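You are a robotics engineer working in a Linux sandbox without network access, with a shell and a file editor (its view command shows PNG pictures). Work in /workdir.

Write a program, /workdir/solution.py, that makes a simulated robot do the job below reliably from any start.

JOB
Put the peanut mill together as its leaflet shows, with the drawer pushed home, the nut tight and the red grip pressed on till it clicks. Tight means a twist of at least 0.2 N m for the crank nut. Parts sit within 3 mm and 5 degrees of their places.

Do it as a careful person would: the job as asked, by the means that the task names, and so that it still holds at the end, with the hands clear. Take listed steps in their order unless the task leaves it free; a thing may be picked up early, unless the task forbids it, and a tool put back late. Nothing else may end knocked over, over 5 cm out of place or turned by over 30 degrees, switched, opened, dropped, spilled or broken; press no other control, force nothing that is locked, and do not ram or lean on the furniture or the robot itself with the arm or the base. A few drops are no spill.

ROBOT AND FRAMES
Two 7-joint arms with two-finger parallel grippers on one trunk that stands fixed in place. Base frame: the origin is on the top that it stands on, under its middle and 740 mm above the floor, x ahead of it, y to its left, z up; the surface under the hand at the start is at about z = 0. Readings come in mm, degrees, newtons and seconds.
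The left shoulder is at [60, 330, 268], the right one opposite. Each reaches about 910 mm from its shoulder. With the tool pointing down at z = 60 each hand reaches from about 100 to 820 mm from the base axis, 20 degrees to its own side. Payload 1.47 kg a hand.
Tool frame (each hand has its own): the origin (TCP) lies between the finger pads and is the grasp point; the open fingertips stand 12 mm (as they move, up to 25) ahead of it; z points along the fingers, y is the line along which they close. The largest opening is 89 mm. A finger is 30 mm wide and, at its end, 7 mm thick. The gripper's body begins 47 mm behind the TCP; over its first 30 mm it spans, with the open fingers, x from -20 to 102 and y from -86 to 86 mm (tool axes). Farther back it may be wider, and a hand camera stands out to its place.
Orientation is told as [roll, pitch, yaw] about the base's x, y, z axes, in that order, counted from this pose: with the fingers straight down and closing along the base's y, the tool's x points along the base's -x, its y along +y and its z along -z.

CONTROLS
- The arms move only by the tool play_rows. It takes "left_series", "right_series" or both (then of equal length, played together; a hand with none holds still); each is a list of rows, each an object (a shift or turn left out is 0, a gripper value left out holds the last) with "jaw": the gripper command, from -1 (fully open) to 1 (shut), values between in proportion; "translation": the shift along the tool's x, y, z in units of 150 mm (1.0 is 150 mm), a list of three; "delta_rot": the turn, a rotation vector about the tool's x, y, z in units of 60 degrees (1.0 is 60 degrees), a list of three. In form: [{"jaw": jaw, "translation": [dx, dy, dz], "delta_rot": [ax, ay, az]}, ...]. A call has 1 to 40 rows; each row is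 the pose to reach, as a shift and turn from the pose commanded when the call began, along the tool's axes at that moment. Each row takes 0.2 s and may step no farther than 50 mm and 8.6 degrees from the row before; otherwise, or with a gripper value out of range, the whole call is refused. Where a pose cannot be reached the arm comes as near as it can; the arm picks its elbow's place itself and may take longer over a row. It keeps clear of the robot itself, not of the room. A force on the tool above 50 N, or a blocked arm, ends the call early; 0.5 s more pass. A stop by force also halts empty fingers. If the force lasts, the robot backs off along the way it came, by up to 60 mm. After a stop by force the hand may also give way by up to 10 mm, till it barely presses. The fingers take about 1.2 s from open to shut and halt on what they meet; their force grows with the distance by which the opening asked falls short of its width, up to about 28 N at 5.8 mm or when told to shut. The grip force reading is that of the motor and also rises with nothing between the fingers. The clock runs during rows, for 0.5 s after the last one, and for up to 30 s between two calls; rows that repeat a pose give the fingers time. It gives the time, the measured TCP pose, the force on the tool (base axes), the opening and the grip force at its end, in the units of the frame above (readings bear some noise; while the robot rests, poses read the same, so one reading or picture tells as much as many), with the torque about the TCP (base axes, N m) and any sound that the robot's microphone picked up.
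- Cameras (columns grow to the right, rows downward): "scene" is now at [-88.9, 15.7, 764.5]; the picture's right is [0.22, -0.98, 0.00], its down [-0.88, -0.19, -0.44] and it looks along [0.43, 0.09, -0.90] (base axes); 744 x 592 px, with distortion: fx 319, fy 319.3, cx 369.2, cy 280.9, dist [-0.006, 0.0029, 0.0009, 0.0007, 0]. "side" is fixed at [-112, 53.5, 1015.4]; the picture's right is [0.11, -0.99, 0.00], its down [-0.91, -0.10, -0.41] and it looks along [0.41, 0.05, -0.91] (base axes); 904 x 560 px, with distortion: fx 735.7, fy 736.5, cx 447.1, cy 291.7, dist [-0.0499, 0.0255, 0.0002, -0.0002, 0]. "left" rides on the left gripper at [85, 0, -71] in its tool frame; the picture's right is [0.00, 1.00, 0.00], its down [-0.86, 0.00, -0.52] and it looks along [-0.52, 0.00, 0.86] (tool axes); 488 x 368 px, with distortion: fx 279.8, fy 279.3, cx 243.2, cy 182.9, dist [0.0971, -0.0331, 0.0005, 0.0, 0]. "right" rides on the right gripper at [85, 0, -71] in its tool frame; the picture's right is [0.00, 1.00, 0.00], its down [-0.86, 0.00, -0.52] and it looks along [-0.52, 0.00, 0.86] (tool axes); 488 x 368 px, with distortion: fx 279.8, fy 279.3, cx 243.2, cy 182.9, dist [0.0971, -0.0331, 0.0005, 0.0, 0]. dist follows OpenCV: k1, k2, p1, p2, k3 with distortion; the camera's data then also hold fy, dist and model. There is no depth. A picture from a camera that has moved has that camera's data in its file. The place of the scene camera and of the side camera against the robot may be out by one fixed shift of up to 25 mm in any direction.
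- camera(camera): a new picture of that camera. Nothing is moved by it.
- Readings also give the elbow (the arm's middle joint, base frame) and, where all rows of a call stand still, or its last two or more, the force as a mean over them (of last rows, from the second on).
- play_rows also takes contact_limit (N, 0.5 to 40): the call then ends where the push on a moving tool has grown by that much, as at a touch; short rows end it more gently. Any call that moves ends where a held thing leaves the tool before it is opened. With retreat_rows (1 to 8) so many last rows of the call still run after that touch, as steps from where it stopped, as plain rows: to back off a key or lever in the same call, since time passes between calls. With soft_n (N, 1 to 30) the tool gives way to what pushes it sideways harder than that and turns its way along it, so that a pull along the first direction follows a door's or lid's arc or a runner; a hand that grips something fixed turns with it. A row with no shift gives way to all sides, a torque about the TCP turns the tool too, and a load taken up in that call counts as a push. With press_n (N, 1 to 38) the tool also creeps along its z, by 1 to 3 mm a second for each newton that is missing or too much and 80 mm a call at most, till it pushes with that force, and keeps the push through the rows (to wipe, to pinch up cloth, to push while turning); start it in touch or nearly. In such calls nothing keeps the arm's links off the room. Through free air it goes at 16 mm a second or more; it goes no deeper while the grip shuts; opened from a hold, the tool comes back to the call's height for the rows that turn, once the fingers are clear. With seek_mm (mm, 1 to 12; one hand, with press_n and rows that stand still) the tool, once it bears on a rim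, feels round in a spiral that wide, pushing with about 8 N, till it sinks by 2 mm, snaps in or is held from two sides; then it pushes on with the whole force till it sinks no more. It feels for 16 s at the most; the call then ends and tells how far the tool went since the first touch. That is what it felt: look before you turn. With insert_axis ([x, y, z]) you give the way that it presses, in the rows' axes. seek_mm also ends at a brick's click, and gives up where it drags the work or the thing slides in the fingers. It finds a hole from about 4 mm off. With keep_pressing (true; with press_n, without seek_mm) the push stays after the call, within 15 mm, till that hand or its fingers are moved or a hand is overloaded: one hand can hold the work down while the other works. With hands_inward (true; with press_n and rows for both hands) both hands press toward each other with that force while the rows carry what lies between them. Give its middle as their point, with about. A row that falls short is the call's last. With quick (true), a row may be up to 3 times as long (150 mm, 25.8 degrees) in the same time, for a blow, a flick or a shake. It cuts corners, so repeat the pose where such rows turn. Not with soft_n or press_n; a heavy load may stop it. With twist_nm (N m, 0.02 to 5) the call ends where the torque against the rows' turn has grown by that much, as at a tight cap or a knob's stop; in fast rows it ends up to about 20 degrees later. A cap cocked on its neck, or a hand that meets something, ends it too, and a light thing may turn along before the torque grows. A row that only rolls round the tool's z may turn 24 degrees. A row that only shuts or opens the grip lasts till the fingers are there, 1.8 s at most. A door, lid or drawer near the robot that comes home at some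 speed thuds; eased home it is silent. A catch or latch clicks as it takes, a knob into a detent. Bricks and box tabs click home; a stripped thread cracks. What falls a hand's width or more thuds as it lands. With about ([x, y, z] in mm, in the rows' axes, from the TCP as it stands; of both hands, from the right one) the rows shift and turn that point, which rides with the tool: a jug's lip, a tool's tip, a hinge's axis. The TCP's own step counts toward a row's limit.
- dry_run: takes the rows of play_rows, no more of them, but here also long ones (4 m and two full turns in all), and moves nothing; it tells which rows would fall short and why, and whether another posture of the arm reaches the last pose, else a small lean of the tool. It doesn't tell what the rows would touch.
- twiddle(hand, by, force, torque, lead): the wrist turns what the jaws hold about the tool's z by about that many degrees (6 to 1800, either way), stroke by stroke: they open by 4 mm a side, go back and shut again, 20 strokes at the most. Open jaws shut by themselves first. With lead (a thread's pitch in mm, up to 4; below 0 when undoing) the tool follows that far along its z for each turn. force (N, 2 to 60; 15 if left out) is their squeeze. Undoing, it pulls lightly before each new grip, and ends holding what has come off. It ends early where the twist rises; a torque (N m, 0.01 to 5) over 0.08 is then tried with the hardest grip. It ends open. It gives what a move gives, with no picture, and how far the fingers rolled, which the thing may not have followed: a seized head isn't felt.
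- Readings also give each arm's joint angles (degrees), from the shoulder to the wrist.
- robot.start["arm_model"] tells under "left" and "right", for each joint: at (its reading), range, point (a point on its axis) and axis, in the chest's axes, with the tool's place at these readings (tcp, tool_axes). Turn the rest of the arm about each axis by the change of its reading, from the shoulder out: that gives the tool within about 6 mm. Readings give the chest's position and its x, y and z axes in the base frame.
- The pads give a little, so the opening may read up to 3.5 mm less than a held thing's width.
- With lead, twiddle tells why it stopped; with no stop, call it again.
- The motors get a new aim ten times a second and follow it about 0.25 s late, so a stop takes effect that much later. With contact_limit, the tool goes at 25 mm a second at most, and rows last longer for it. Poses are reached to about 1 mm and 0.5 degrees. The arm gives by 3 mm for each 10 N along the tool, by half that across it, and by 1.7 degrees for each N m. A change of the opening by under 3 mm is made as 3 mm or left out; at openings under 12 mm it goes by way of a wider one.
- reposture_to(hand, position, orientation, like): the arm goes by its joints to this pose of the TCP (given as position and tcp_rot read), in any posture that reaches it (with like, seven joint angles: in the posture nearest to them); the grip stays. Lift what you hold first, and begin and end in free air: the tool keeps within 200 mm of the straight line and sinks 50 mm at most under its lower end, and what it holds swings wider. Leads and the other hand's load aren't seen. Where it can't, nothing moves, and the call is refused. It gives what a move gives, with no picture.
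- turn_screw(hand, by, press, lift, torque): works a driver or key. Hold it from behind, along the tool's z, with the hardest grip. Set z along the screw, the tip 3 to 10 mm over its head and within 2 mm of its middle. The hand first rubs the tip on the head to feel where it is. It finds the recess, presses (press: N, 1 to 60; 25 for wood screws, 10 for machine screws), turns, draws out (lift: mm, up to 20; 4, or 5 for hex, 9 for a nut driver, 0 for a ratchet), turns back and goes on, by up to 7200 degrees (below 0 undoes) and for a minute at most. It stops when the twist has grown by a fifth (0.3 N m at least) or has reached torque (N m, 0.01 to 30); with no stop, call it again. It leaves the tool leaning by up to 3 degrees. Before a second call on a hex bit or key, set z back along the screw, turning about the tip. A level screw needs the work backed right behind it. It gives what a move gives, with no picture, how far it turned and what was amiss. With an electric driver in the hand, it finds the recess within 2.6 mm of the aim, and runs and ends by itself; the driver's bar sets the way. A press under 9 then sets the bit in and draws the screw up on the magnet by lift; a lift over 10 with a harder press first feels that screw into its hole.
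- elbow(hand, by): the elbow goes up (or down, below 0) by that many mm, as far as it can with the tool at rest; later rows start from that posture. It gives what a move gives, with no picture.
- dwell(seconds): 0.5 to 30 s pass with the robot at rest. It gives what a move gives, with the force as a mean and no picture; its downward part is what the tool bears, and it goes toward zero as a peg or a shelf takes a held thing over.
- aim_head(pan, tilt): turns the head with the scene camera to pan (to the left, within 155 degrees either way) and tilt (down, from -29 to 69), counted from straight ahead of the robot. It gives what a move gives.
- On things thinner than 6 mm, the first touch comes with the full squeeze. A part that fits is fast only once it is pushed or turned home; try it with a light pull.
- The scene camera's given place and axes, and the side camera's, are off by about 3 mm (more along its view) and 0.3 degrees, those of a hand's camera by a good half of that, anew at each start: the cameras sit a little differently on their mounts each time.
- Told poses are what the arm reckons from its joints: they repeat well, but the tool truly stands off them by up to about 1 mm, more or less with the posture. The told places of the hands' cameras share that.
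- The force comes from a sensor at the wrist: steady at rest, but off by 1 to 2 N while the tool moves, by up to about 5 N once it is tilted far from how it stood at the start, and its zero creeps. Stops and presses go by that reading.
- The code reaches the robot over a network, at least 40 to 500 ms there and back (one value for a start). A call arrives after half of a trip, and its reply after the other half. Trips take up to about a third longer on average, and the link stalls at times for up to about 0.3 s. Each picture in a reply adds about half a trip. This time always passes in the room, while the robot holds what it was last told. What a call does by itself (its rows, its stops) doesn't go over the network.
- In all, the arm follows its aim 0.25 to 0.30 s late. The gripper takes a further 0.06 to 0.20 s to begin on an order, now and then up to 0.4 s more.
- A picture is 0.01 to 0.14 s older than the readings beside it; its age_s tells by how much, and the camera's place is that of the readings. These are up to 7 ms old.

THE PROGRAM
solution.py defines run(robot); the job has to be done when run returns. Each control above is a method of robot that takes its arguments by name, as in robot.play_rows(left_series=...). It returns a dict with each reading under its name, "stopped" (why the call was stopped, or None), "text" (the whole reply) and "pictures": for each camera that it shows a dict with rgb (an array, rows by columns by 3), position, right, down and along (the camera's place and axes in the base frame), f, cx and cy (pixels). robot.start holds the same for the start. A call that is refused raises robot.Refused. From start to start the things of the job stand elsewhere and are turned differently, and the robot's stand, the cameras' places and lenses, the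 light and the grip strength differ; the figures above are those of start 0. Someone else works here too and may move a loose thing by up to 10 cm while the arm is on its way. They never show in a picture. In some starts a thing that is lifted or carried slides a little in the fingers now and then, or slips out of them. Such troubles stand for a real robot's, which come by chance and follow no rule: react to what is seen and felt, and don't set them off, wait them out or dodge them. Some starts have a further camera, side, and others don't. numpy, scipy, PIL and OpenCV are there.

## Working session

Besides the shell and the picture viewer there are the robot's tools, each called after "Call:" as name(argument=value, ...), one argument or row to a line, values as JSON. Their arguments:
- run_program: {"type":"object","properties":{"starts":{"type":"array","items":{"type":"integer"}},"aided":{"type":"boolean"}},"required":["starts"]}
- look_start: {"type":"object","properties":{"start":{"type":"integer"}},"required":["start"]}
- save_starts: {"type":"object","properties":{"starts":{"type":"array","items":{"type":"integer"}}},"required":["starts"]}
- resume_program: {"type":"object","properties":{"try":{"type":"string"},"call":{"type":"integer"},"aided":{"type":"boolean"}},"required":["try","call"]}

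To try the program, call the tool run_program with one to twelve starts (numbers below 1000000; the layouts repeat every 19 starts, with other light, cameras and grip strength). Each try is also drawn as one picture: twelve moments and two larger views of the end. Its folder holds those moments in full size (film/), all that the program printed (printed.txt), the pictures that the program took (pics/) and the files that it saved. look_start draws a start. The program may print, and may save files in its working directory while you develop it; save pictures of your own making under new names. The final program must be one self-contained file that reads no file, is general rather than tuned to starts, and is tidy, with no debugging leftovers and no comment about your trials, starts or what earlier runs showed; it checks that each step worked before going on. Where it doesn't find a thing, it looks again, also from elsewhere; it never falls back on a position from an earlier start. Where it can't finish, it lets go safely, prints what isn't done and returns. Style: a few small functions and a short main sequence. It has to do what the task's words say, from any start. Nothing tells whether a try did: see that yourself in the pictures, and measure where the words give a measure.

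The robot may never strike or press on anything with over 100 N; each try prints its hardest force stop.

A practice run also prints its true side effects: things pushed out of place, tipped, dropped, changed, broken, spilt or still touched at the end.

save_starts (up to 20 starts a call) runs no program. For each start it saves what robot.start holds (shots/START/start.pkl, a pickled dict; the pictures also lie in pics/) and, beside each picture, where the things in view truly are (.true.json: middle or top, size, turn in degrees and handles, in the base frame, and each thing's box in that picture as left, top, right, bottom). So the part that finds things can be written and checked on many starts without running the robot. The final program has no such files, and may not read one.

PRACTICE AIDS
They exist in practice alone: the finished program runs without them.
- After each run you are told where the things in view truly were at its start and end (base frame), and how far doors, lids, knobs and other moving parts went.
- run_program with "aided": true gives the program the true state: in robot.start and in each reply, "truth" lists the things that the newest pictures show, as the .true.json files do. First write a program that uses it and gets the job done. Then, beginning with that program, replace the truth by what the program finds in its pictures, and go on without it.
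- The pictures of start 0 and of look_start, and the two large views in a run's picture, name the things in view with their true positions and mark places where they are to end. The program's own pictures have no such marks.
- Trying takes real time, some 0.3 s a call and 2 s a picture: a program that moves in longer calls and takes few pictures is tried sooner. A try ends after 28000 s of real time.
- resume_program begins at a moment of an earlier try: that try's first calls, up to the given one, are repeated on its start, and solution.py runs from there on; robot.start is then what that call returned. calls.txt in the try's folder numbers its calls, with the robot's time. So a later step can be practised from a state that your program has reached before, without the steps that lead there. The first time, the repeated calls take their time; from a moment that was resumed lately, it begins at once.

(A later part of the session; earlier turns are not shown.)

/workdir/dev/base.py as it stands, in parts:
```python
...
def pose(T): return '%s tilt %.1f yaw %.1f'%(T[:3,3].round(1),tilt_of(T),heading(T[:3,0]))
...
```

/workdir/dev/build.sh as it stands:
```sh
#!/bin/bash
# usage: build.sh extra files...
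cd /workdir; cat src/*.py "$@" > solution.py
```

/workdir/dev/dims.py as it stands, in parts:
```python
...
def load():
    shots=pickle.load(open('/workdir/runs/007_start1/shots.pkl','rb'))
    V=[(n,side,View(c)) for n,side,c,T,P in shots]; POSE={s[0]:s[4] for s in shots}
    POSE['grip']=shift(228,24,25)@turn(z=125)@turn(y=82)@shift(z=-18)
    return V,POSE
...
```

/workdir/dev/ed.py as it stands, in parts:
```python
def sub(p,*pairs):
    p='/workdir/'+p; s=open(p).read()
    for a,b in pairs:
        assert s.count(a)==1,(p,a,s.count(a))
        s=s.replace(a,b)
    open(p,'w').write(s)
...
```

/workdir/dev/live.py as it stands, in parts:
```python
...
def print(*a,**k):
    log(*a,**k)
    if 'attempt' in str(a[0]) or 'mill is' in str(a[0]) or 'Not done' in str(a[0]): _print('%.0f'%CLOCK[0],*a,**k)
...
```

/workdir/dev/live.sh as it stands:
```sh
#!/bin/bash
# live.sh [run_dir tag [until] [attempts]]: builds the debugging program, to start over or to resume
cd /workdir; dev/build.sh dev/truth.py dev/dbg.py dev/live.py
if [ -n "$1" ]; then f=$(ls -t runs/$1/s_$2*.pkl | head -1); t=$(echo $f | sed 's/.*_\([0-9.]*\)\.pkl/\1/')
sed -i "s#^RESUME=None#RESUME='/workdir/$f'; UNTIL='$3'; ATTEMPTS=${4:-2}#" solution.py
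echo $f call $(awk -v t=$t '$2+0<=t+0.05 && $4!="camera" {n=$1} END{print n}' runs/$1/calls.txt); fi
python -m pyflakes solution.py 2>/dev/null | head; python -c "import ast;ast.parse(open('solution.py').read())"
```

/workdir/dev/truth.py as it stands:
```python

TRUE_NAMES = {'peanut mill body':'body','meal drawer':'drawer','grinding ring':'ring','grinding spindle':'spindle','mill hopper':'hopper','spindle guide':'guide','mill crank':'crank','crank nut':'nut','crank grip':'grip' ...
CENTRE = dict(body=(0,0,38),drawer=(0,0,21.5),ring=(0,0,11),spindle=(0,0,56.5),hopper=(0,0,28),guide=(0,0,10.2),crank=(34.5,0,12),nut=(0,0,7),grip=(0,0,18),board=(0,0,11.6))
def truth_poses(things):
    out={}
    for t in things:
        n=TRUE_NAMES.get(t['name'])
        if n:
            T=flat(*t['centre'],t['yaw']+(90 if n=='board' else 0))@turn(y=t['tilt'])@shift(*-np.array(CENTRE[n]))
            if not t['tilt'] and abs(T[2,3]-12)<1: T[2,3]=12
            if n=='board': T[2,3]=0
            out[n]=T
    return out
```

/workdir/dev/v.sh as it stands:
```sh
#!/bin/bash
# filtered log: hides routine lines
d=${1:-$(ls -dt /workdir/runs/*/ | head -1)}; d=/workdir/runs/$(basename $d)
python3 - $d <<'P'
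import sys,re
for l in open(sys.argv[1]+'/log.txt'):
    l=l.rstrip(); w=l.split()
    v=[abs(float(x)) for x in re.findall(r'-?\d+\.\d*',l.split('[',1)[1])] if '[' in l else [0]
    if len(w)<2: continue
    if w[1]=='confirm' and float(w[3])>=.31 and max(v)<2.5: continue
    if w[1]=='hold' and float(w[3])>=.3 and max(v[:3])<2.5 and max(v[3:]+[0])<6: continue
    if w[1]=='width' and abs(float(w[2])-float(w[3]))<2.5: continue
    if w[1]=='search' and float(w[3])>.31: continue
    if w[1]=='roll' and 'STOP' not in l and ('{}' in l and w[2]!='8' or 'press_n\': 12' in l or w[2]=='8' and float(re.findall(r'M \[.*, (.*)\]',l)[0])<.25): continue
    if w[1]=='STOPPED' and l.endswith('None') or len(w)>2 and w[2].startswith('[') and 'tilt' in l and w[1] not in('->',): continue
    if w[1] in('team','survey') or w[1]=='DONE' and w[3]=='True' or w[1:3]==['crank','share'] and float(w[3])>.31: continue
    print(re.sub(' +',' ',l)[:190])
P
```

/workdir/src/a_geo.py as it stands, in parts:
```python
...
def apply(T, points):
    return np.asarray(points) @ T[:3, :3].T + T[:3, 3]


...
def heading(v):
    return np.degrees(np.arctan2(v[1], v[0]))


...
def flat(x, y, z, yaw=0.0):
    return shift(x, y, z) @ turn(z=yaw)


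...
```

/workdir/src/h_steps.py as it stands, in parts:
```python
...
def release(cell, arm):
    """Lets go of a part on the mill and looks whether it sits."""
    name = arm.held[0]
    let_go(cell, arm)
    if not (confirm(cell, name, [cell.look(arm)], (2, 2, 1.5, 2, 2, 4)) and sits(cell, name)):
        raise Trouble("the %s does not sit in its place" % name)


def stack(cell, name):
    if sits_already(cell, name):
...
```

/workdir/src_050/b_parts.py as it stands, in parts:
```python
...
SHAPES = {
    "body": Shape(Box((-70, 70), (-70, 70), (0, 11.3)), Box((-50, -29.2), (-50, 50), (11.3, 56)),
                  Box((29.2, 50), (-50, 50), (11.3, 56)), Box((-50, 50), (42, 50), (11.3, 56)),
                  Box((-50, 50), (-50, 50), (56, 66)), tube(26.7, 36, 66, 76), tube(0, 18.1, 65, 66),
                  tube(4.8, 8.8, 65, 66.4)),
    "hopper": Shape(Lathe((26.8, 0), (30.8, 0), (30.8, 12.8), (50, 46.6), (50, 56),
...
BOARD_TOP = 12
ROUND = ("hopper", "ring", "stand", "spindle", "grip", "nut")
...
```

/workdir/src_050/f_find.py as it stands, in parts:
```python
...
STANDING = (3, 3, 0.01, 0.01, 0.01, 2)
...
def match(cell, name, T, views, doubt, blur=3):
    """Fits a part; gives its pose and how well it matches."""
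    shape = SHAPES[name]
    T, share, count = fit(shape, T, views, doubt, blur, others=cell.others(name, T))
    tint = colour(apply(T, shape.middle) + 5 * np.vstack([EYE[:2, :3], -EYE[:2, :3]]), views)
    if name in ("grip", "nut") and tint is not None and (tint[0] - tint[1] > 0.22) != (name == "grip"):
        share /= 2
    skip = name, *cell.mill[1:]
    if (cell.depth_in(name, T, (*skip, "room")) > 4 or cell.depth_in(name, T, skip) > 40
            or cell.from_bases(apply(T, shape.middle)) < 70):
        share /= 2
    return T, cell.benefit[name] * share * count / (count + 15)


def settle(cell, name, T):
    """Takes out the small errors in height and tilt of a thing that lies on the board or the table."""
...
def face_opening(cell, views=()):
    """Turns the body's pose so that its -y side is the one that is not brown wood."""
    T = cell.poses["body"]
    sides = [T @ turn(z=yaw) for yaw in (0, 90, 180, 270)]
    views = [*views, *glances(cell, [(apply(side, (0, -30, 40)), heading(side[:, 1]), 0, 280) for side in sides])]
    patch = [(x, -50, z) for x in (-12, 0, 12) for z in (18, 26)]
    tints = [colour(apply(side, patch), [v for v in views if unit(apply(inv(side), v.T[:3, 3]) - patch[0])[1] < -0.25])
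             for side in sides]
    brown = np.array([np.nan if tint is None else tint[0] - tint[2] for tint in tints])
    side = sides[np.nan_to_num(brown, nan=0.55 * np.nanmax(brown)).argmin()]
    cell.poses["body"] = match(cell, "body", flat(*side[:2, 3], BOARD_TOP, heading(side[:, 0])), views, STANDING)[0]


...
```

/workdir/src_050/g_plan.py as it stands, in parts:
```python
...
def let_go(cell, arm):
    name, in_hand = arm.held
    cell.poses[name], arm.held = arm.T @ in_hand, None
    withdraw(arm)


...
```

Call:
run_program(
  starts=[108,89,99,101,112],
  aided=true,
)

```text
start 108: the program ran to its end; ended at 912 s after 574 calls; force stops 0; side effects: none; picture: runs/052_start108/film.png
truly, at the start (base frame, mm): peanut mill body middle [319.0, -336.0, 50.0], turned -38.0 degrees; meal drawer middle [299.0, 29.0, 34.0], turned 104.0 degrees; grinding ring middle [207.0, -170.0, 23.0], turned -79.0 degrees; grinding spindle middle [392.0, -186.0, 69.0], turned -130.0 degrees; mill hopper middle [467.0, 293.0, 40.0], turned -113.0 degrees; spindle guide middle [455.0, 155.0, 22.0], turned -90.0 degrees; mill crank middle [492.0, -277.0, 24.0], turned 33.0 degrees; crank nut middle [516.0, -159.0, 19.0], turned -83.0 degrees; crank grip middle [224.0, -63.0, 25.0], turned 19.0 degrees; peanut mill board middle [370.0, 0.0, 12.0], turned -90.0 degrees; new year tray board middle [560.0, -153.0, 626.0], turned -90.0 degrees; peanut mill leaflet middle [647.0, -4.0, 133.0], turned -91.0 degrees
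truly, at the end (base frame, mm): peanut mill body middle [340.0, -336.0, 50.0], turned -37.0 degrees; meal drawer middle [327.0, -351.0, 46.0], turned -37.0 degrees; grinding ring middle [339.0, -336.0, 89.0], turned -82.0 degrees; grinding spindle middle [340.0, -336.0, 126.0], turned 23.0 degrees; mill hopper middle [340.0, -336.0, 116.0], turned 179.0 degrees; spindle guide middle [339.0, -336.0, 147.0], turned -154.0 degrees; mill crank middle [366.0, -355.0, 171.0], turned -37.0 degrees; crank nut middle [340.0, -336.0, 179.0], turned 29.0 degrees; crank grip middle [394.0, -377.0, 186.0], turned -144.0 degrees
359 hopper, attempt 1: the hopper slipped out
912 The mill is put together.

start 89: the program ran to its end; ended at 1282 s after 664 calls; force stops 0; side effects: none; picture: runs/052_start89/film.png
truly, at the start (base frame, mm): peanut mill body middle [319.0, -336.0, 50.0], turned -38.0 degrees; meal drawer middle [299.0, 29.0, 34.0], turned 104.0 degrees; grinding ring middle [207.0, -170.0, 23.0], turned -79.0 degrees; grinding spindle middle [392.0, -186.0, 69.0], turned -130.0 degrees; mill hopper middle [467.0, 293.0, 40.0], turned -113.0 degrees; spindle guide middle [455.0, 155.0, 22.0], turned -90.0 degrees; mill crank middle [492.0, -277.0, 24.0], turned 33.0 degrees; crank nut middle [516.0, -159.0, 19.0], turned -83.0 degrees; crank grip middle [224.0, -63.0, 25.0], turned 19.0 degrees; lid finial middle [440.0, 17.0, 647.0], turned -90.0 degrees; roast peanut dish middle [452.0, -309.0, 649.0], turned -90.0 degrees; green pea dish middle [452.0, -403.0, 649.0], turned -90.0 degrees; peanut mill board middle [370.0, 0.0, 12.0], turned -90.0 degrees; new year tray board middle [560.0, -153.0, 626.0], turned -90.0 degrees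; peanut roll dish middle [452.0, -497.0, 649.0], turned -90.0 degrees; new year tray middle [580.0, -135.0, 643.0], turned -90.0 degrees
truly, at the end (base frame, mm): peanut mill body middle [327.0, -338.0, 50.0], turned -31.0 degrees; meal drawer middle [317.0, -355.0, 46.0], turned -31.0 degrees; grinding ring middle [327.0, -338.0, 89.0], turned -40.0 degrees; grinding spindle middle [328.0, -338.0, 126.0], turned 26.0 degrees; mill hopper middle [327.0, -338.0, 116.0], turned -177.0 degrees; spindle guide middle [327.0, -339.0, 147.0], turned -153.0 degrees; mill crank middle [356.0, -356.0, 171.0], turned -32.0 degrees; crank nut middle [328.0, -339.0, 179.0], turned 32.0 degrees; crank grip middle [386.0, -374.0, 186.0], turned -141.0 degrees
352 ring, attempt 1: the ring can't be brought to its place
410 ring, attempt 2: the ring slipped out
649 guide, attempt 1: the guide slipped out
714 guide, attempt 2: the guide slipped out
1282 The mill is put together.

start 99: the program ran to its end; ended at 3252 s after 1870 calls; force stops 0; side effects: none; picture: runs/052_start99/film.png
truly, at the start (base frame, mm): peanut mill body middle [377.0, -41.0, 50.0], turned 112.0 degrees; meal drawer middle [138.0, 6.0, 31.0], turned 174.0 degrees; grinding ring middle [176.0, -289.0, 23.0], turned 86.0 degrees; grinding spindle middle [472.0, -309.0, 69.0], turned -65.0 degrees; mill hopper middle [413.0, 348.0, 40.0], turned -125.0 degrees; spindle guide middle [365.0, 131.0, 22.0], turned 175.0 degrees; mill crank middle [279.0, -342.0, 24.0], turned -17.0 degrees; crank nut middle [310.0, -186.0, 19.0], turned 35.0 degrees; crank grip middle [162.0, -129.0, 25.0], turned -109.0 degrees; peanut mill leaflet middle [596.0, 56.0, 133.0], turned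 -90.0 degrees; peanut mill board middle [320.0, 0.0, 12.0], turned -90.0 degrees; new year tray board middle [510.0, -153.0, 626.0], turned -90.0 degrees; lid finial middle [390.0, 17.0, 647.0], turned -90.0 degrees
truly, at the end (base frame, mm): peanut mill body middle [351.0, -36.0, 50.0], turned 124.0 degrees; meal drawer middle [368.0, -24.0, 46.0], turned 124.0 degrees; grinding ring middle [262.0, 61.0, 23.0], turned 49.0 degrees; grinding spindle middle [472.0, -309.0, 69.0], turned -65.0 degrees; mill hopper middle [413.0, 348.0, 40.0], turned -125.0 degrees; spindle guide middle [365.0, 131.0, 22.0], turned 175.0 degrees; mill crank middle [278.0, -342.0, 24.0], turned -17.0 degrees; crank nut middle [310.0, -186.0, 19.0], turned 35.0 degrees; crank grip middle [162.0, -129.0, 25.0], turned -109.0 degrees
271 drawer, attempt 1: the drawer does not go into the opening
349 drawer, attempt 2: the drawer does not go into the opening
431 drawer, attempt 3: the drawer does not go into the opening
832 ring, attempt 1: no hand can take the ring in a way that suits its place
859 ring, attempt 2: the ring slipped out
1151 ring, attempt 3: no hand can take the ring in a way that suits its place
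1424 ring, attempt 4: the ring slipped out
1694 ring, attempt 5: the ring slipped out
1984 ring, attempt 6: no hand can take the ring in a way that suits its place
2080 ring, attempt 7: the ring slipped out
2397 ring, attempt 8: no hand can take the ring in a way that suits its place
2678 ring, attempt 9: no hand can take the ring in a way that suits its place
2961 ring, attempt 10: no hand can take the ring in a way that suits its place
3242 ring, attempt 11: no hand can take the ring in a way that suits its place
3252 Not done: ring, spindle, hopper, guide, crank, nut, grip

start 101: the program ran to its end; ended at 1114 s after 635 calls; force stops 0; side effects: none; picture: runs/052_start101/film.png
truly, at the start (base frame, mm): peanut mill body middle [358.0, -39.0, 50.0], turned 45.0 degrees; meal drawer middle [316.0, 232.0, 34.0], turned -81.0 degrees; grinding ring middle [195.0, -137.0, 23.0], turned 2.0 degrees; grinding spindle middle [493.0, -148.0, 69.0], turned -100.0 degrees; mill hopper middle [528.0, 289.0, 40.0], turned 93.0 degrees; spindle guide middle [448.0, 157.0, 22.0], turned -91.0 degrees; mill crank middle [356.0, -251.0, 24.0], turned 152.0 degrees; crank nut middle [496.0, -45.0, 19.0], turned -14.0 degrees; crank grip middle [267.0, -312.0, 25.0], turned 139.0 degrees; peanut mill board middle [361.0, 3.0, 12.0], turned -91.0 degrees; peanut mill leaflet middle [642.0, 0.0, 133.0], turned -90.0 degrees
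truly, at the end (base frame, mm): peanut mill body middle [351.0, -32.0, 50.0], turned 46.0 degrees; meal drawer middle [366.0, -45.0, 46.0], turned 46.0 degrees; grinding ring middle [351.0, -32.0, 89.0], turned -19.0 degrees; grinding spindle middle [351.0, -31.0, 126.0], turned -138.0 degrees; mill hopper middle [351.0, -32.0, 116.0], turned 49.0 degrees; spindle guide middle [351.0, -32.0, 147.0], turned -73.0 degrees; mill crank middle [374.0, -7.0, 171.0], turned 46.0 degrees; crank nut middle [351.0, -31.0, 179.0], turned -111.0 degrees; crank grip middle [398.0, 18.0, 186.0], turned -67.0 degrees
293 ring, attempt 1: the fingers met something beside the ring
348 ring, attempt 2: the ring slipped out
430 spindle, attempt 1: the spindle does not sit well in the fingers
1114 The mill is put together.

start 112: the program ran to its end; ended at 1089 s after 596 calls; force stops 0; side effects: none; picture: runs/052_start112/film.png
truly, at the start (base frame, mm): peanut mill body middle [373.0, 19.0, 50.0], turned 115.0 degrees; meal drawer middle [239.0, 208.0, 34.0], turned -166.0 degrees; grinding ring middle [131.0, -180.0, 18.0], turned 107.0 degrees; grinding spindle middle [375.0, -298.0, 69.0], turned -72.0 degrees; mill hopper middle [295.0, 371.0, 40.0], turned 116.0 degrees; spindle guide middle [405.0, 205.0, 22.0], turned -90.0 degrees; mill crank middle [312.0, -134.0, 24.0], turned -58.0 degrees; crank nut middle [282.0, -292.0, 19.0], turned -12.0 degrees; crank grip middle [239.0, -144.0, 25.0], turned -96.0 degrees; peanut mill board middle [320.0, 50.0, 12.0], turned -90.0 degrees; peanut mill leaflet middle [592.0, 50.0, 133.0], turned -90.0 degrees; roast peanut dish middle [402.0, -259.0, 649.0], turned -90.0 degrees; lid finial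 middle [390.0, 67.0, 647.0], turned -90.0 degrees; new year tray board middle [510.0, -103.0, 626.0], turned -90.0 degrees
truly, at the end (base frame, mm): peanut mill body middle [358.0, 21.0, 50.0], turned 127.0 degrees; meal drawer middle [375.0, 32.0, 46.0], turned 127.0 degrees; grinding ring middle [359.0, 21.0, 89.0], turned -143.0 degrees; grinding spindle middle [357.0, 21.0, 126.0], turned 125.0 degrees; mill hopper middle [358.0, 21.0, 116.0], turned 13.0 degrees; spindle guide middle [358.0, 21.0, 147.0], turned -112.0 degrees; mill crank middle [338.0, 48.0, 171.0], turned 126.0 degrees; crank nut middle [357.0, 21.0, 179.0], turned -98.0 degrees; crank grip middle [317.0, 76.0, 185.0], turned 1.0 degrees
308 ring, attempt 1: the ring is not where it was
1089 The mill is put together.
```

```bash
cd /workdir; sed -n 1,175p runs/052_start99/log.txt | cut -c1-170
```

```text
3 survey
51 search body 0.53
117 search hopper 0.48
117 search guide 0.58
117 search drawer 0.41
117 search ring 0.55
117 search crank 0.50
117 search spindle 0.48
117 search stand 0.41
117 search grip 0.41
117 search nut 0.63
117 DONE body True real 375
117    body [377.13 -40.88  12.  ] tilt 0.0 yaw 112.7
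117    hopper [413.18 348.4   12.  ] tilt 0.0 yaw 0.6
117    guide [365.33 131.01  12.  ] tilt 0.0 yaw 55.2
117    drawer [143.67   5.58   9.37] tilt 16.4 yaw 174.3
117    ring [ 176.21 -288.77   12.  ] tilt 0.0 yaw -0.0
117    crank [ 246.63 -331.81   12.  ] tilt 0.0 yaw -16.7
117    spindle [ 471.67 -309.15   12.  ] tilt 0.0 yaw -0.0
117    stand [ 409.65 -198.75   12.  ] tilt 0.0 yaw -0.0
117    grip [ 172.78 -143.48   22.53] tilt 82.0 yaw 128.2
117    nut [ 310.26 -186.07   12.  ] tilt 0.0 yaw 0.0
117  TRUE body (377 -41 12.0 t0 y112)
151   confirm body 0.63 [ 0.  -0.2 -0. ]
151 clasp body right tilt 0/0 [377.17 -41.11  12.  ] tilt 0.0 yaw 112.5
155   confirm body 0.64 [-0.5 -0.3 -0.7]
165  width 71.3 72 88.8
172   line right miss 4.0 [ 8.   0.1 -5.2] []
174   line right miss 5.4 [9.6 1.1 0.7] []
178   line right miss 6.7 [ 0.  -0.1  0.4] []
182   confirm body 0.54 [ 1.5  3.4 -0. ]
184   confirm drawer 0.54 [ 0.5 -0.6 -0.2]
184 clasp drawer right tilt 2/15 [144.19   4.96   9.13] tilt 16.8 yaw 174.4
189   confirm drawer 0.56 [-1.   0.5 -0.4]
199  width 4.0 3 29
202   hold drawer 0.51  [-0.   0.1  0.5] [0. 0. 0.]
202 set_down drawer
206   hold drawer 0.51  [3.  0.2 2.8] [-0.  4. -0.]
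212   touch drawer h -0.4 miss [-0.3 -0.   7.6] F [-0.1 -0.4  0.9]
220   confirm drawer 0.60 [ 0.7  0.4 -0.5]
220 clasp drawer right tilt 0/0 [231.56 121.41  12.  ] tilt 0.0 yaw -119.9
224   confirm drawer 0.59 [ 1.2 -0.2 -0.7]
234  width 56.1 55 81
237   hold drawer 0.52  [-0.6 -0.1 -0.4] [-0. -0.  0.]
241   hold drawer 0.54  [1.2 0.4 4.4] [-0.  1. -0.]
241   confirm body 0.01 [ 1.  -1.5 -0. ]
244   hold drawer 0.57  [-0.1 -0.1  0.5] [ 1. -0.  0.]
244   confirm body 0.24 [-0.2  0.  -0. ]
249   touch drawer h 19.6 miss [41.  27.6  0.9] F [0.3 0.1 0.1]
250   hold drawer 0.56  [-0.1 -0.1 -0.5] [ 0. -0. -0.]
254   touch drawer h 21.0 miss [41.  28.1  1.1] F [ 0.5  0.3 -0.1]
256   hold drawer 0.56  [-0.3 -0.3  0.1] [-0. -0.  0.]
259   touch drawer h 20.7 miss [40.  28.   1.4] F [ 0.2 -0.3  0.1]
261   hold drawer 0.54  [ 0.2 -0.1 -0.1] [-0.  0. -0.]
264   touch drawer h 19.9 miss [40.7 27.6  0.7] F [ 0.4  0.1 -0.3]
266   hold drawer 0.53  [0.  0.  0.2] [-0.  0.  0.]
270   touch drawer h 18.5 miss [40.8 28.1  0.8] F [ 0.8  0.5 -0.1]
271   hold drawer 0.54  [ 0.1  0.2 -0. ] [ 0. -0.  0.]
271 drawer, attempt 1: the drawer does not go into the opening
277 set_down drawer
280   hold drawer 0.53  [-0.5  0.2  0.5] [0. 0. 0.]
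287   touch drawer h -0.5 miss [ 0.4 -0.1  7.6] F [-0.2 -0.9  1.2]
295   confirm body 0.49 [ 0.1  0.5 -0. ]
298   confirm drawer 0.48 [ 0.5  1.4 -0.7]
298 clasp drawer right tilt 0/0 [232.84 122.23  12.  ] tilt 0.0 yaw 150.0
301   confirm drawer 0.59 [-0.1 -0.  -0.7]
311  width 56.1 55 81
314   hold drawer 0.54  [-0.2 -0.3  0.9] [ 0. -0.  0.]
319   hold drawer 0.55  [0.9 0.5 3.7] [-0.  1. -0.]
319   confirm body 0.02 [ 1.1 -1.6 -0. ]
322   hold drawer 0.56  [-0.2 -0.2  0.1] [ 0. -0. -0.]
322   confirm body 0.23 [-0.1 -0.3 -0. ]
327   touch drawer h 20.2 miss [40.4 27.7  1.6] F [ 0.5 -0.1 -0.3]
328   hold drawer 0.53  [-0.1 -0.1  0.4] [-0. -0.  0.]
332   touch drawer h 20.5 miss [40.5 27.8  0.6] F [ 1.   0.3 -0.2]
333   hold drawer 0.53  [0.1 0.2 0. ] [-0. -0.  0.]
337   touch drawer h 20.0 miss [40.7 27.6  0.7] F [ 0.3 -0.1 -0.2]
339   hold drawer 0.54  [0.2 0.1 0. ] [-0.  0. -0.]
342   touch drawer h 20.1 miss [41.  27.1  0.9] F [ 0.2 -0.3  0.1]
344   hold drawer 0.54  [-0.5 -0.2 -0.4] [ 0. -0. -0.]
348   touch drawer h 18.8 miss [40.5 27.8  1.1] F [ 0.1 -0.4  0. ]
349   hold drawer 0.52  [0.1 0.3 0.2] [0. 0. 0.]
349 drawer, attempt 2: the drawer does not go into the opening
357 set_down drawer
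360   hold drawer 0.56  [ 0.2 -0.2  0.1] [0. 0. 0.]
366   touch drawer h -0.3 miss [-0.3 -0.1  7.7] F [ 0.2 -0.4  0.9]
375   confirm body 0.50 [-0.4 -0.3 -0. ]
378   confirm drawer 0.45 [ 0.5  0.6 -0.8]
378 clasp drawer right tilt 0/0 [232.16 121.39  12.  ] tilt 0.0 yaw 150.1
381   confirm drawer 0.60 [-0.1  0.3 -0.8]
391  width 56.1 55 81
395   hold drawer 0.54  [-0.6 -0.   0.9] [ 0.  0. -0.]
401   hold drawer 0.54  [-0.2 -0.1 -0.2] [-0. -0. -0.]
401   confirm body 0.09 [ 0.9 -1.7 -0. ]
404   hold drawer 0.55  [ 0.4  0.1 -0.3] [ 0. -0. -0.]
404   confirm body 0.19 [-0.3 -0.4 -0. ]
409   touch drawer h 19.7 miss [40.8 28.   1.1] F [ 0.4  0.1 -0.2]
410   hold drawer 0.56  [-0.3 -0.3 -0. ] [-0. -0. -0.]
414   touch drawer h 20.5 miss [40.7 28.1  0.7] F [ 0.4  0.  -0.4]
415   hold drawer 0.54  [-0.2  0.3  0. ] [ 0. -0.  0.]
419   touch drawer h 19.9 miss [41.3 27.1  0.6] F [ 1.1  0.3 -0.3]
421   hold drawer 0.55  [0.1 0.2 0.1] [-0.  0. -0.]
424   touch drawer h 20.3 miss [40.8 27.7  1. ] F [ 0.9  0.  -0.2]
426   hold drawer 0.53  [ 0.3 -0.3 -0.5] [-0.  0. -0.]
430   touch drawer h 19.1 miss [41.2 28.   1.4] F [ 0.4 -0.2 -0.1]
431   hold drawer 0.54  [-0.2  0.1  0. ] [-0. -0. -0.]
431 drawer, attempt 3: the drawer does not go into the opening
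439 set_down drawer
444   hold drawer 0.54  [0.1 0.  0.6] [ 0.  0. -0.]
452   touch drawer h -0.5 miss [-0.   0.3  7.5] F [ 0.2 -0.2  0.8]
459   confirm body 0.49 [ 0.5 -0.1 -0. ]
462   confirm drawer 0.49 [ 0.8  0.8 -0.6]
462 clasp drawer right tilt 0/0 [232.63 122.    12.  ] tilt 0.0 yaw 149.4
464   confirm drawer 0.60 [-0.3 -0.2 -0.7]
474  width 56.1 55 81
477   hold drawer 0.57  [-0.6  0.1  0.8] [-0. -0.  0.]
482   hold drawer 0.54  [-0.  -0.4 -0.1] [-0.  0. -0.]
482   confirm body 0.04 [ 1.  -1.5 -0. ]
485   hold drawer 0.57  [-0.   0.4  0.2] [ 0. -0.  0.]
485   confirm body 0.19 [-0.  -0.4 -0. ]
514   line right miss 5.8 [0.7 0.1 0.4] stopped
527   confirm body 0.41 [ 0.9  0.9 -0. ]
527   confirm drawer 0.23 [-1.7  0.  -0.3]
527 DONE drawer True real 800
527  TRUE body (351 -36 12.0 t0 y124) drawer(0 -21 12.5 t0 y-0)
532   confirm body 0.57 [-0.7 -0.4 -0. ]
535   confirm ring 0.55 [-0.2 -0.   0.1]
541 clasp ring left tilt 30/30 [ 176.02 -288.8    12.  ] tilt 0.0 yaw -0.0
549   confirm ring 0.49 [-0.4 -0.1 -0.1]
560  width 50.8 52 78
562   hold ring 0.57  [-0.6  0.1  0.3] [-0.  1.  0.]
562 set_down ring
569   hold ring 0.59  [ 1.2 -0.3 -0.2] [ 0.  0. -0.]
575   touch ring h 0.6 miss [-0.  -0.8  8.6] F [-0.2  0.4 -0.1]
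591   confirm ring 0.58 [ 0.1 -0.2 -0.3]
591 clear_round ring
591 clasp ring right tilt 0/0 [231.79 149.37  12.  ] tilt 0.0 yaw -59.8
597   confirm ring 0.55 [-0.2  0.1  0.5]
608  width 50.8 52 78
612   hold ring 0.62  [ 0.3 -0.1 -0.1] [-0. -0.  0.]
612 set_down ring
614   hold ring 0.61  [-0.6 -0.   0.1] [0. 0. 0.]
620   touch ring h 0.6 miss [-0.2  0.3  8.6] F [ 0.2 -0.5 -1.2]
627   confirm ring 0.60 [ 1.   0.4 -0.2]
627 clasp ring right tilt 0/0 [262.41  61.15  12.  ] tilt 0.0 yaw -60.3
633   confirm ring 0.58 [-0.2  0.3  0.5]
643  width 50.8 52 78
646   hold ring 0.61  [ 0.1  0.2 -0.4] [-0. -0. -0.]
646 set_down ring
648   hold ring 0.62  [-0.3 -0.2 -0.4] [ 0.  0. -0.]
654   touch ring h 0.9 miss [ 0.2 -0.5  8.9] F [ 0.3 -0.3 -1.2]
661   confirm ring 0.58 [ 0.4  0.7 -0.2]
661 clear_round ring
661 clasp ring right tilt 0/0 [232.21 150.66  12.  ] tilt 0.0 yaw -59.6
667   confirm ring 0.55 [-0.3  0.1  0.5]
677  width 50.8 52 78
680   hold ring 0.63  [-0.4 -0.4 -0.2] [-0.  0. -0.]
680 set_down ring
682   hold ring 0.62  [-0.   0.6  0. ] [ 0. -0. -0.]
689   touch ring h 0.7 miss [-0.4  0.3  8.7] F [ 0.4 -0.6 -1.2]
696   confirm ring 0.60 [ 0.5  0.1 -0.2]
696 clasp ring right tilt 0/0 [261.88  60.93  12.  ] tilt 0.0 yaw -60.0
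701   confirm ring 0.57 [-0.4  0.2  0.5]
711  width 50.8 52 78
714   hold ring 0.61  [-0.  -0.3 -0.5] [-0.  0.  0.]
714 set_down ring
717   hold ring 0.63  [ 0.  -0.1  0.4] [-0.  0. -0.]
723   touch ring h 0.3 miss [-0.3  0.3  8.3] F [ 0.1 -0.4 -1.3]
731   confirm ring 0.58 [ 0.8  0.2 -0.2]
731 clear_round ring
731 clasp ring right tilt 0/0 [232.24 150.95  12.  ] tilt 0.0 yaw -60.1
737   confirm ring 0.55 [-0.   0.1  0.5]
747  width 50.8 52 78
750   hold ring 0.61  [-0.2 -0.2 -0.4] [-0. -0.  0.]
750 set_down ring
```

View /workdir/runs/052_start99/film.png

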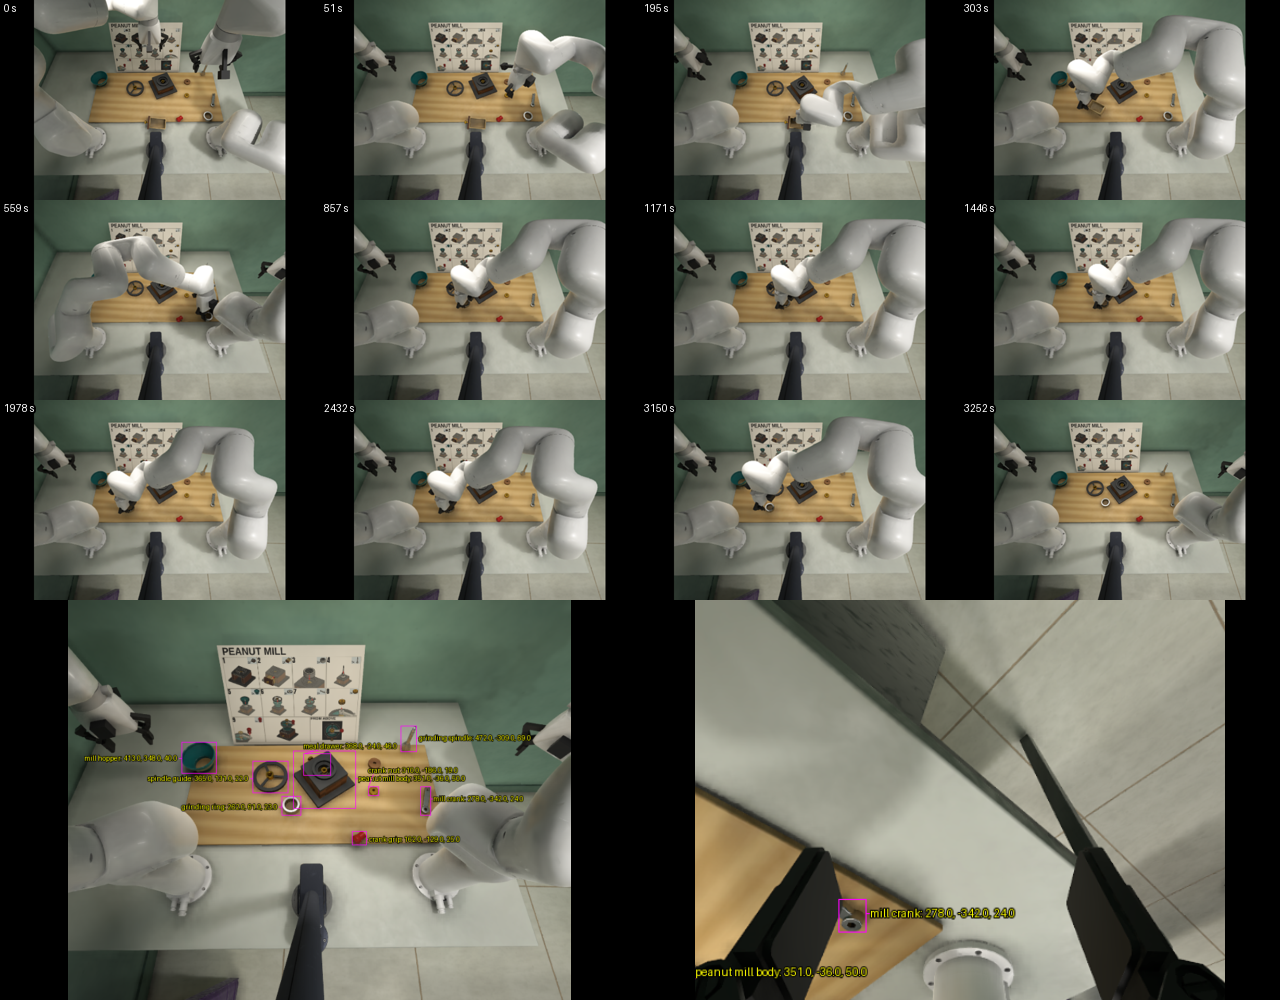

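```bash
cd /workdir/dev; python - <<'P'
from base import *
for run in '052_start99','052_start108','052_start89','052_start101','052_start112','048_start99','048_start93','042_start89':
    for tag in 'body','drawer':
        P=pickle.load(open(sorted(glob.glob(f'/workdir/runs/{run}/s_{tag}*'))[0],'rb'))[0]
        print(run,tag,pose(P['body']))
P
cd ..; for r in 108 89 101 112; do echo == $r; grep -A9 "clasp body" runs/052_start$r/log.txt | cut -c1-140; done; dev/v.sh 052_start89 | sed -n 12,75p
```

```text
052_start99 body [377.1 -40.9  12. ] tilt 0.0 yaw 112.7
052_start99 drawer [353.2 -34.5  16.4] tilt 0.8 yaw 124.2
052_start108 body [ 318.2 -336.    12. ] tilt 0.0 yaw -38.5
052_start108 drawer [ 338.6 -335.2   12. ] tilt 0.0 yaw -36.7
052_start89 body [ 318.  -336.4   12. ] tilt 0.0 yaw -38.5
052_start89 drawer [ 326.4 -337.2   12. ] tilt 0.0 yaw -31.4
052_start101 body [358.2 -39.6  12. ] tilt 0.0 yaw 45.2
052_start101 drawer [351.5 -32.1  12. ] tilt 0.0 yaw 45.2
052_start112 body [372.5  18.9  12. ] tilt 0.0 yaw 115.0
052_start112 drawer [357.   20.4  12. ] tilt 0.0 yaw 126.8
048_start99 body [377.  -40.8  12. ] tilt 0.0 yaw 112.8
048_start99 drawer [353.2 -36.   12. ] tilt 0.0 yaw 121.9
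048_start93 body [373.4  19.4  12. ] tilt 0.0 yaw 114.9
048_start93 drawer [362.4  21.4  12. ] tilt 0.0 yaw 122.9
042_start89 body [ 317.9 -336.4   12. ] tilt 0.0 yaw -38.6
042_start89 drawer [ 319.7 -335.7   12. ] tilt 0.0 yaw -37.5
== 108
123 clasp body right tilt 0/0 [ 318.18 -335.54   12.  ] tilt 0.0 yaw -38.4
128   confirm body 0.62 [-1.  -0.3 -1.8]
136  width 71.0 72 88.8
142   line right miss 6.0 [-8.1  0.6 -2.3] []
147   line right miss 7.0 [-0.1  0.4 -0.4] []
150   confirm body 0.59 [-7.1 -0.1 -0. ]
150 clasp body right tilt 0/0 [ 330.04 -335.88   12.  ] tilt 0.0 yaw -33.9
153   confirm body 0.58 [-0.6 -0.1 -1.7]
161  width 71.0 72 88.8
165   line right miss 6.5 [-11.1   0.9  -4.5] []
170   line right miss 6.8 [0.3 0.  0.1] []
173   confirm body 0.58 [-2.2  0.4 -0. ]
176   confirm drawer 0.56 [-0.  -0.3 -0.4]
176 clasp drawer right tilt 0/0 [298.01  28.76  12.  ] tilt 0.0 yaw 103.7
178   confirm drawer 0.56 [-1.4 -0.8 -1.7]
187  width 56.0 55 81
== 89
136 clasp body right tilt 0/0 [ 318.08 -335.12   12.  ] tilt 0.0 yaw -38.3
142   confirm body 0.59 [-1.6 -0.6 -1.5]
152  width 71.1 72 88.8
158   line right miss 6.6 [-10.1  -0.7  -1.7] []
164   line right miss 7.2 [ 0.  -0.2 -0.1] []
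168   confirm body 0.21 [-0.9  0.1 -0. ]
168 look_round body
182 search body 0.53
182  -> True [ 324.81 -337.12   12.  ] tilt 0.0 yaw 55.8
212 clasp body right tilt 0/0 [ 324.62 -337.15   12.  ] tilt 0.0 yaw -34.5
217   confirm body 0.58 [-1.1  0.2 -1.5]
227  width 71.1 72 88.8
241   confirm body 0.53 [ 0.8  0.4 -0. ]
245   confirm drawer 0.51 [-0.7 -1.4 -0.8]
245 clasp drawer right tilt 0/0 [296.81  27.82  12.  ] tilt 0.0 yaw 104.1
248   confirm drawer 0.56 [-1.   0.4 -1.1]
259  width 56.1 55 81
262   hold drawer 0.51  [-0.1  0.1  1.2] [-0. -1.  0.]
271   hold drawer 0.61  [-0.6 -0.   0.1] [0. 0. 0.]
== 101
147 clasp body left tilt 0/0 [358.41 -38.58  12.  ] tilt 0.0 yaw 45.0
151   confirm body 0.60 [-0.9  0.3 -0.9]
160  width 72.0 72 88.8
170   line left miss 3.1 [0.  0.  0.2] []
173   confirm body 0.53 [ 1.  -1.7 -0. ]
179   confirm drawer 0.54 [-0.8 -0.3 -0.8]
179 clasp drawer right tilt 0/0 [315.33 231.65  12.  ] tilt 0.0 yaw -81.5
191   confirm drawer 0.49 [ 1.3 -0.7 -1.3]
201  width 56.0 55 81
204   hold drawer 0.35 slid 0.37 [ 0.3 -0.1  1.1] [1. 0. 0.]
== 112
156 clasp body left tilt 0/0 [372.54  19.18  12.  ] tilt 0.0 yaw 114.9
159   confirm body 0.62 [-0.4  0.3 -1.3]
169  width 71.1 72 88.8
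175   line left miss 3.5 [ 5.2  5.4 -5. ] []
177   line left miss 4.1 [ 3.3 14.5  3.9] []
181   line left miss 6.6 [-0.4 -0.3 -0.5] []
184   confirm body 0.50 [ 3.8 -2.1 -0. ]
194   confirm drawer 0.53 [-0.7 -0.8 -0.5]
194 clasp drawer right tilt 0/0 [237.52 207.22  12.  ] tilt 0.0 yaw -166.3
199   confirm drawer 0.58 [ 0.5 -1.1 -0.4]
275 confirm body 0.10 [-0. 0. -0.]
305 line right miss 5.9 [ 0.3 -1.1 0.1] stopped
317 confirm drawer 0.26 [ 0.8 1.4 -0.1]
317 TRUE body (327 -338 12.0 t0 y-31) drawer(0 -20 12.5 t0 y-0)
331 clasp ring left tilt 0/0 [ 206.53 -170.33 12. ] tilt 0.0 yaw 0.1
352 ring, attempt 1: the ring can't be brought to its place
354 set_down ring
364 touch ring h 0.8 miss [0.3 1. 8.8] F [ 0. -0.3 -1.3]
387 clasp ring right tilt 0/0 [338. -32.63 12. ] tilt 0.0 yaw -0.2
410 SLIP reposture_to ring [ 368.41 -128.89 145.4 ] tilt 0.5 yaw -17.6
410 ring, attempt 2: the ring slipped out
421 confirm ring 0.22 [ 1.2 -3.7 0. ]
421 look_round ring
447 -> True [ 372.16 -139.76 12. ] tilt 0.0 yaw -0.0
447 clasp ring right tilt 0/0 [ 372.16 -139.76 12. ] tilt 0.0 yaw -0.0
486 touch ring h 72.0 miss [ 0.1 0.2 12. ] F [ 0.9 -0.2 -2.1]
490 sunk h 66.4 [-0.3 -0.1 0.3]
495 TRUE body (327 -338 12.0 t0 y-31) drawer(0 -20 12.5 t0 y-0) ring(0 0 66.0 t0 y-9)
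502 clasp spindle right tilt 0/0 [ 390.03 -185.59 12. ] tilt 0.0 yaw 0.0
539 touch spindle h 57.7 miss [-0.1 0.1 6.2] F [ 0. -0.1 -2.2]
541 sunk h 57.5 [ 1.1 -0.2 -2.3]
547 TRUE body (327 -338 12.0 t0 y-31) drawer(0 -20 12.5 t0 y-0) ring(0 0 66.0 t0 y-9) spindle(0 0 57.5 t0 y-131)
557 clasp hopper left tilt 15/15 [466.14 292.57 12. ] tilt 0.0 yaw -0.0
575 hold hopper 0.60 [-2.8 -1.3 1.8] [ 0. -1. 0.]
586 confirm ring 0.13 [ 0.5 -0.4 0.1]
603 touch hopper h 74.5 miss [1.2 0.2 4.5] F [ 0.4 -1.1 1.2]
603 sunk h 74.5 [ 0.4 -1.1 1.2]
609 TRUE body (327 -338 12.0 t0 y-31) ring(0 0 66.0 t0 y-9) spindle(0 0 57.5 t0 y-131) hopper(0 0 76.0 t0 y-148)
618 clasp guide right tilt 0/0 [454.06 154.54 12. ] tilt 0.0 yaw 29.9
646 hold guide 0.56 [-0.3 0.1 1. ] [ 0. -0. 8.]
649 SLIP reposture_to guide [485.83 74.74 49.2 ] tilt 0.1 yaw 14.9
649 guide, attempt 1: the guide slipped out
665 confirm guide 0.04 [ 0.4 -0. -0.1]
665 look_round guide
688 -> True [476.91 108.3 12. ] tilt 0.0 yaw 17.6
688 clasp guide right tilt 0/0 [476.91 108.3 12. ] tilt 0.0 yaw 17.6
712 hold guide 0.55 [0.6 0.3 0.8] [-0. -0. 8.]
714 SLIP reposture_to guide [496.56 29.94 73. ] tilt 0.4 yaw 4.2
714 guide, attempt 2: the guide slipped out
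730 clasp guide right tilt 0/0 [497.43 29.69 16.03] tilt 0.4 yaw 4.3
744 confirm guide 0.55 [-1.8 0.1 -4.2]
776 touch guide h 124.6 miss [0.1 0.4 5.8] F [-0.2 -0.1 0.2]
778 sunk h 124.6 [-0.7 -0.1 0.5]
784 TRUE body (327 -338 12.0 t0 y-31) spindle(1 1 57.5 t1 y-131) hopper(1 1 76.0 t0 y-148) guide(1 1 124.8 t0 y-121)
791 clasp crank right tilt 0/0 [ 461.61 -294.73 12. ] tilt 0.0 yaw 31.9
812 confirm guide 0.50 [ 2.8 0.7 -0.3]
822 touch crank h 150.9 miss [ 0.1 -0.5 9.5] F [-0.3 0. -1.2]
825 sunk h 145.3 [-0.5 -0.1 0.3]
832 crank yaw 136.1 share 0.46 3
832 TRUE body (327 -338 12.0 t0 y-31) spindle(0 0 57.5 t0 y-133) hopper(1 1 76.0 t0 y-148) guide(0 0 124.8 t0 y-121) crank(2 0 148.1 t5 y167)
838 crank yaw 136.7 share 0.49 3
840 crank yaw 136.4 share 0.45 3
857 roll 76 {'twist_nm': 0.1} z 187.6 F [ 1.9 -0.1 0.1] M [0.04, -0.14, 0.02] q7 107
864 crank yaw 59.9 share 0.55 3
867 clasp nut right tilt 0/0 [ 513.77 -158.44 12. ] tilt 0.0 yaw 0.0
922 touch nut h 165.3 miss [ 0.6 -0.5 5.3] F [ 0.2 -0.1 0.4]
923 sunk h 165.3 [-0.1 0. 0.6]
949 line right miss 5.5 [ 1.1 -0.8 2.3] []
965 line right miss 4.9 [0.7 0.5 3.8] []
981 line right miss 4.9 [0.8 0. 3.6] []
998 line right miss 4.9 [0.8 0. 3.7] []
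1014 line right miss 4.7 [ 0.7 -0.2 2.3] []
1030 line right miss 4.9 [1.3 0.8 3.9] []
1046 roll 315 {'press_n': 12, 'twist_nm': 0.1} z 197.1 F [ 1. -0.2 0.2] M [0.0, 0.08, -0.08] q7 134 STOP
```

```bash
cd /workdir/dev; python - <<'P'
from ed import *
sub('src/f_find.py',
('''    shape = SHAPES[name]
    if name in ROUND and abs(T[2, 2]) < 0.7:
''','''    shape = SHAPES[name]
    if name == "body":
        return flat(*apply(T, shape.middle)[:2], BOARD_TOP, heading(T[:, 0]))
    if name in ROUND and abs(T[2, 2]) < 0.7:
'''),
('''    cell.poses["body"] = match(cell, "body", flat(*side[:2, 3], BOARD_TOP, heading(side[:, 0])), views, STANDING)[0]
''','''    cell.poses["body"] = match(cell, "body", side, views, STANDING)[0]
'''))
sub('src/h_steps.py',
('''            break
    let_go(cell, arm)


def make_room''','''            break
    let_go(cell, arm)
    cell.poses[name] = settle(cell, name, cell.poses[name])


def make_room'''))
P
cd ..; grep -n 'poses\["body"\] =\|note("body"\|poses\[name\] =\|poses\[name\], \|poses\[arm.held' src/*.py
```

```text
src/e_cell.py:47:        x, y, z = apply(inv(self.board) @ self.poses[name], SHAPES[name].points).T
src/f_find.py:120:    cell.poses["body"] = match(cell, "body", side, views, STANDING)[0]
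src/f_find.py:133:        cell.poses[name] = settle(cell, name, T)
src/f_find.py:158:        last, least = cell.poses[name], LIKELY
src/f_find.py:175:        views = glances(cell, [(apply(cell.poses[name], SHAPES[name].middle), None, 18, 260)])
src/f_find.py:193:    cell.note("body", flat(*T[:2, 3], BOARD_TOP, yaw + wrap(heading(T[:, 0]) - yaw, 90)))
src/g_plan.py:168:    cell.poses[name], arm.held = arm.T @ in_hand, None
src/h_steps.py:108:            and RUNWAY.gap(apply(inv(body) @ cell.poses[name], SHAPES[name].points)).min() < 0]
src/h_steps.py:159:    cell.poses[name] = settle(cell, name, cell.poses[name])
src/h_steps.py:226:        cell.poses[name] = body @ shift(0, -15 - short, 12.3)
src/i_crank.py:245:    cell.poses[name] = seat(cell, name, 0, NUT_HOME)
src/j_main.py:84:        cell.poses[arm.held[0]], arm.held = landing(cell, arm.held[0], arm.T @ arm.held[1]), None
```

```bash
cd /workdir; dev/live.sh; awk 'length > 120 {print FILENAME":"FNR": "$0}' src/*.py
```

```text
(no output)
```

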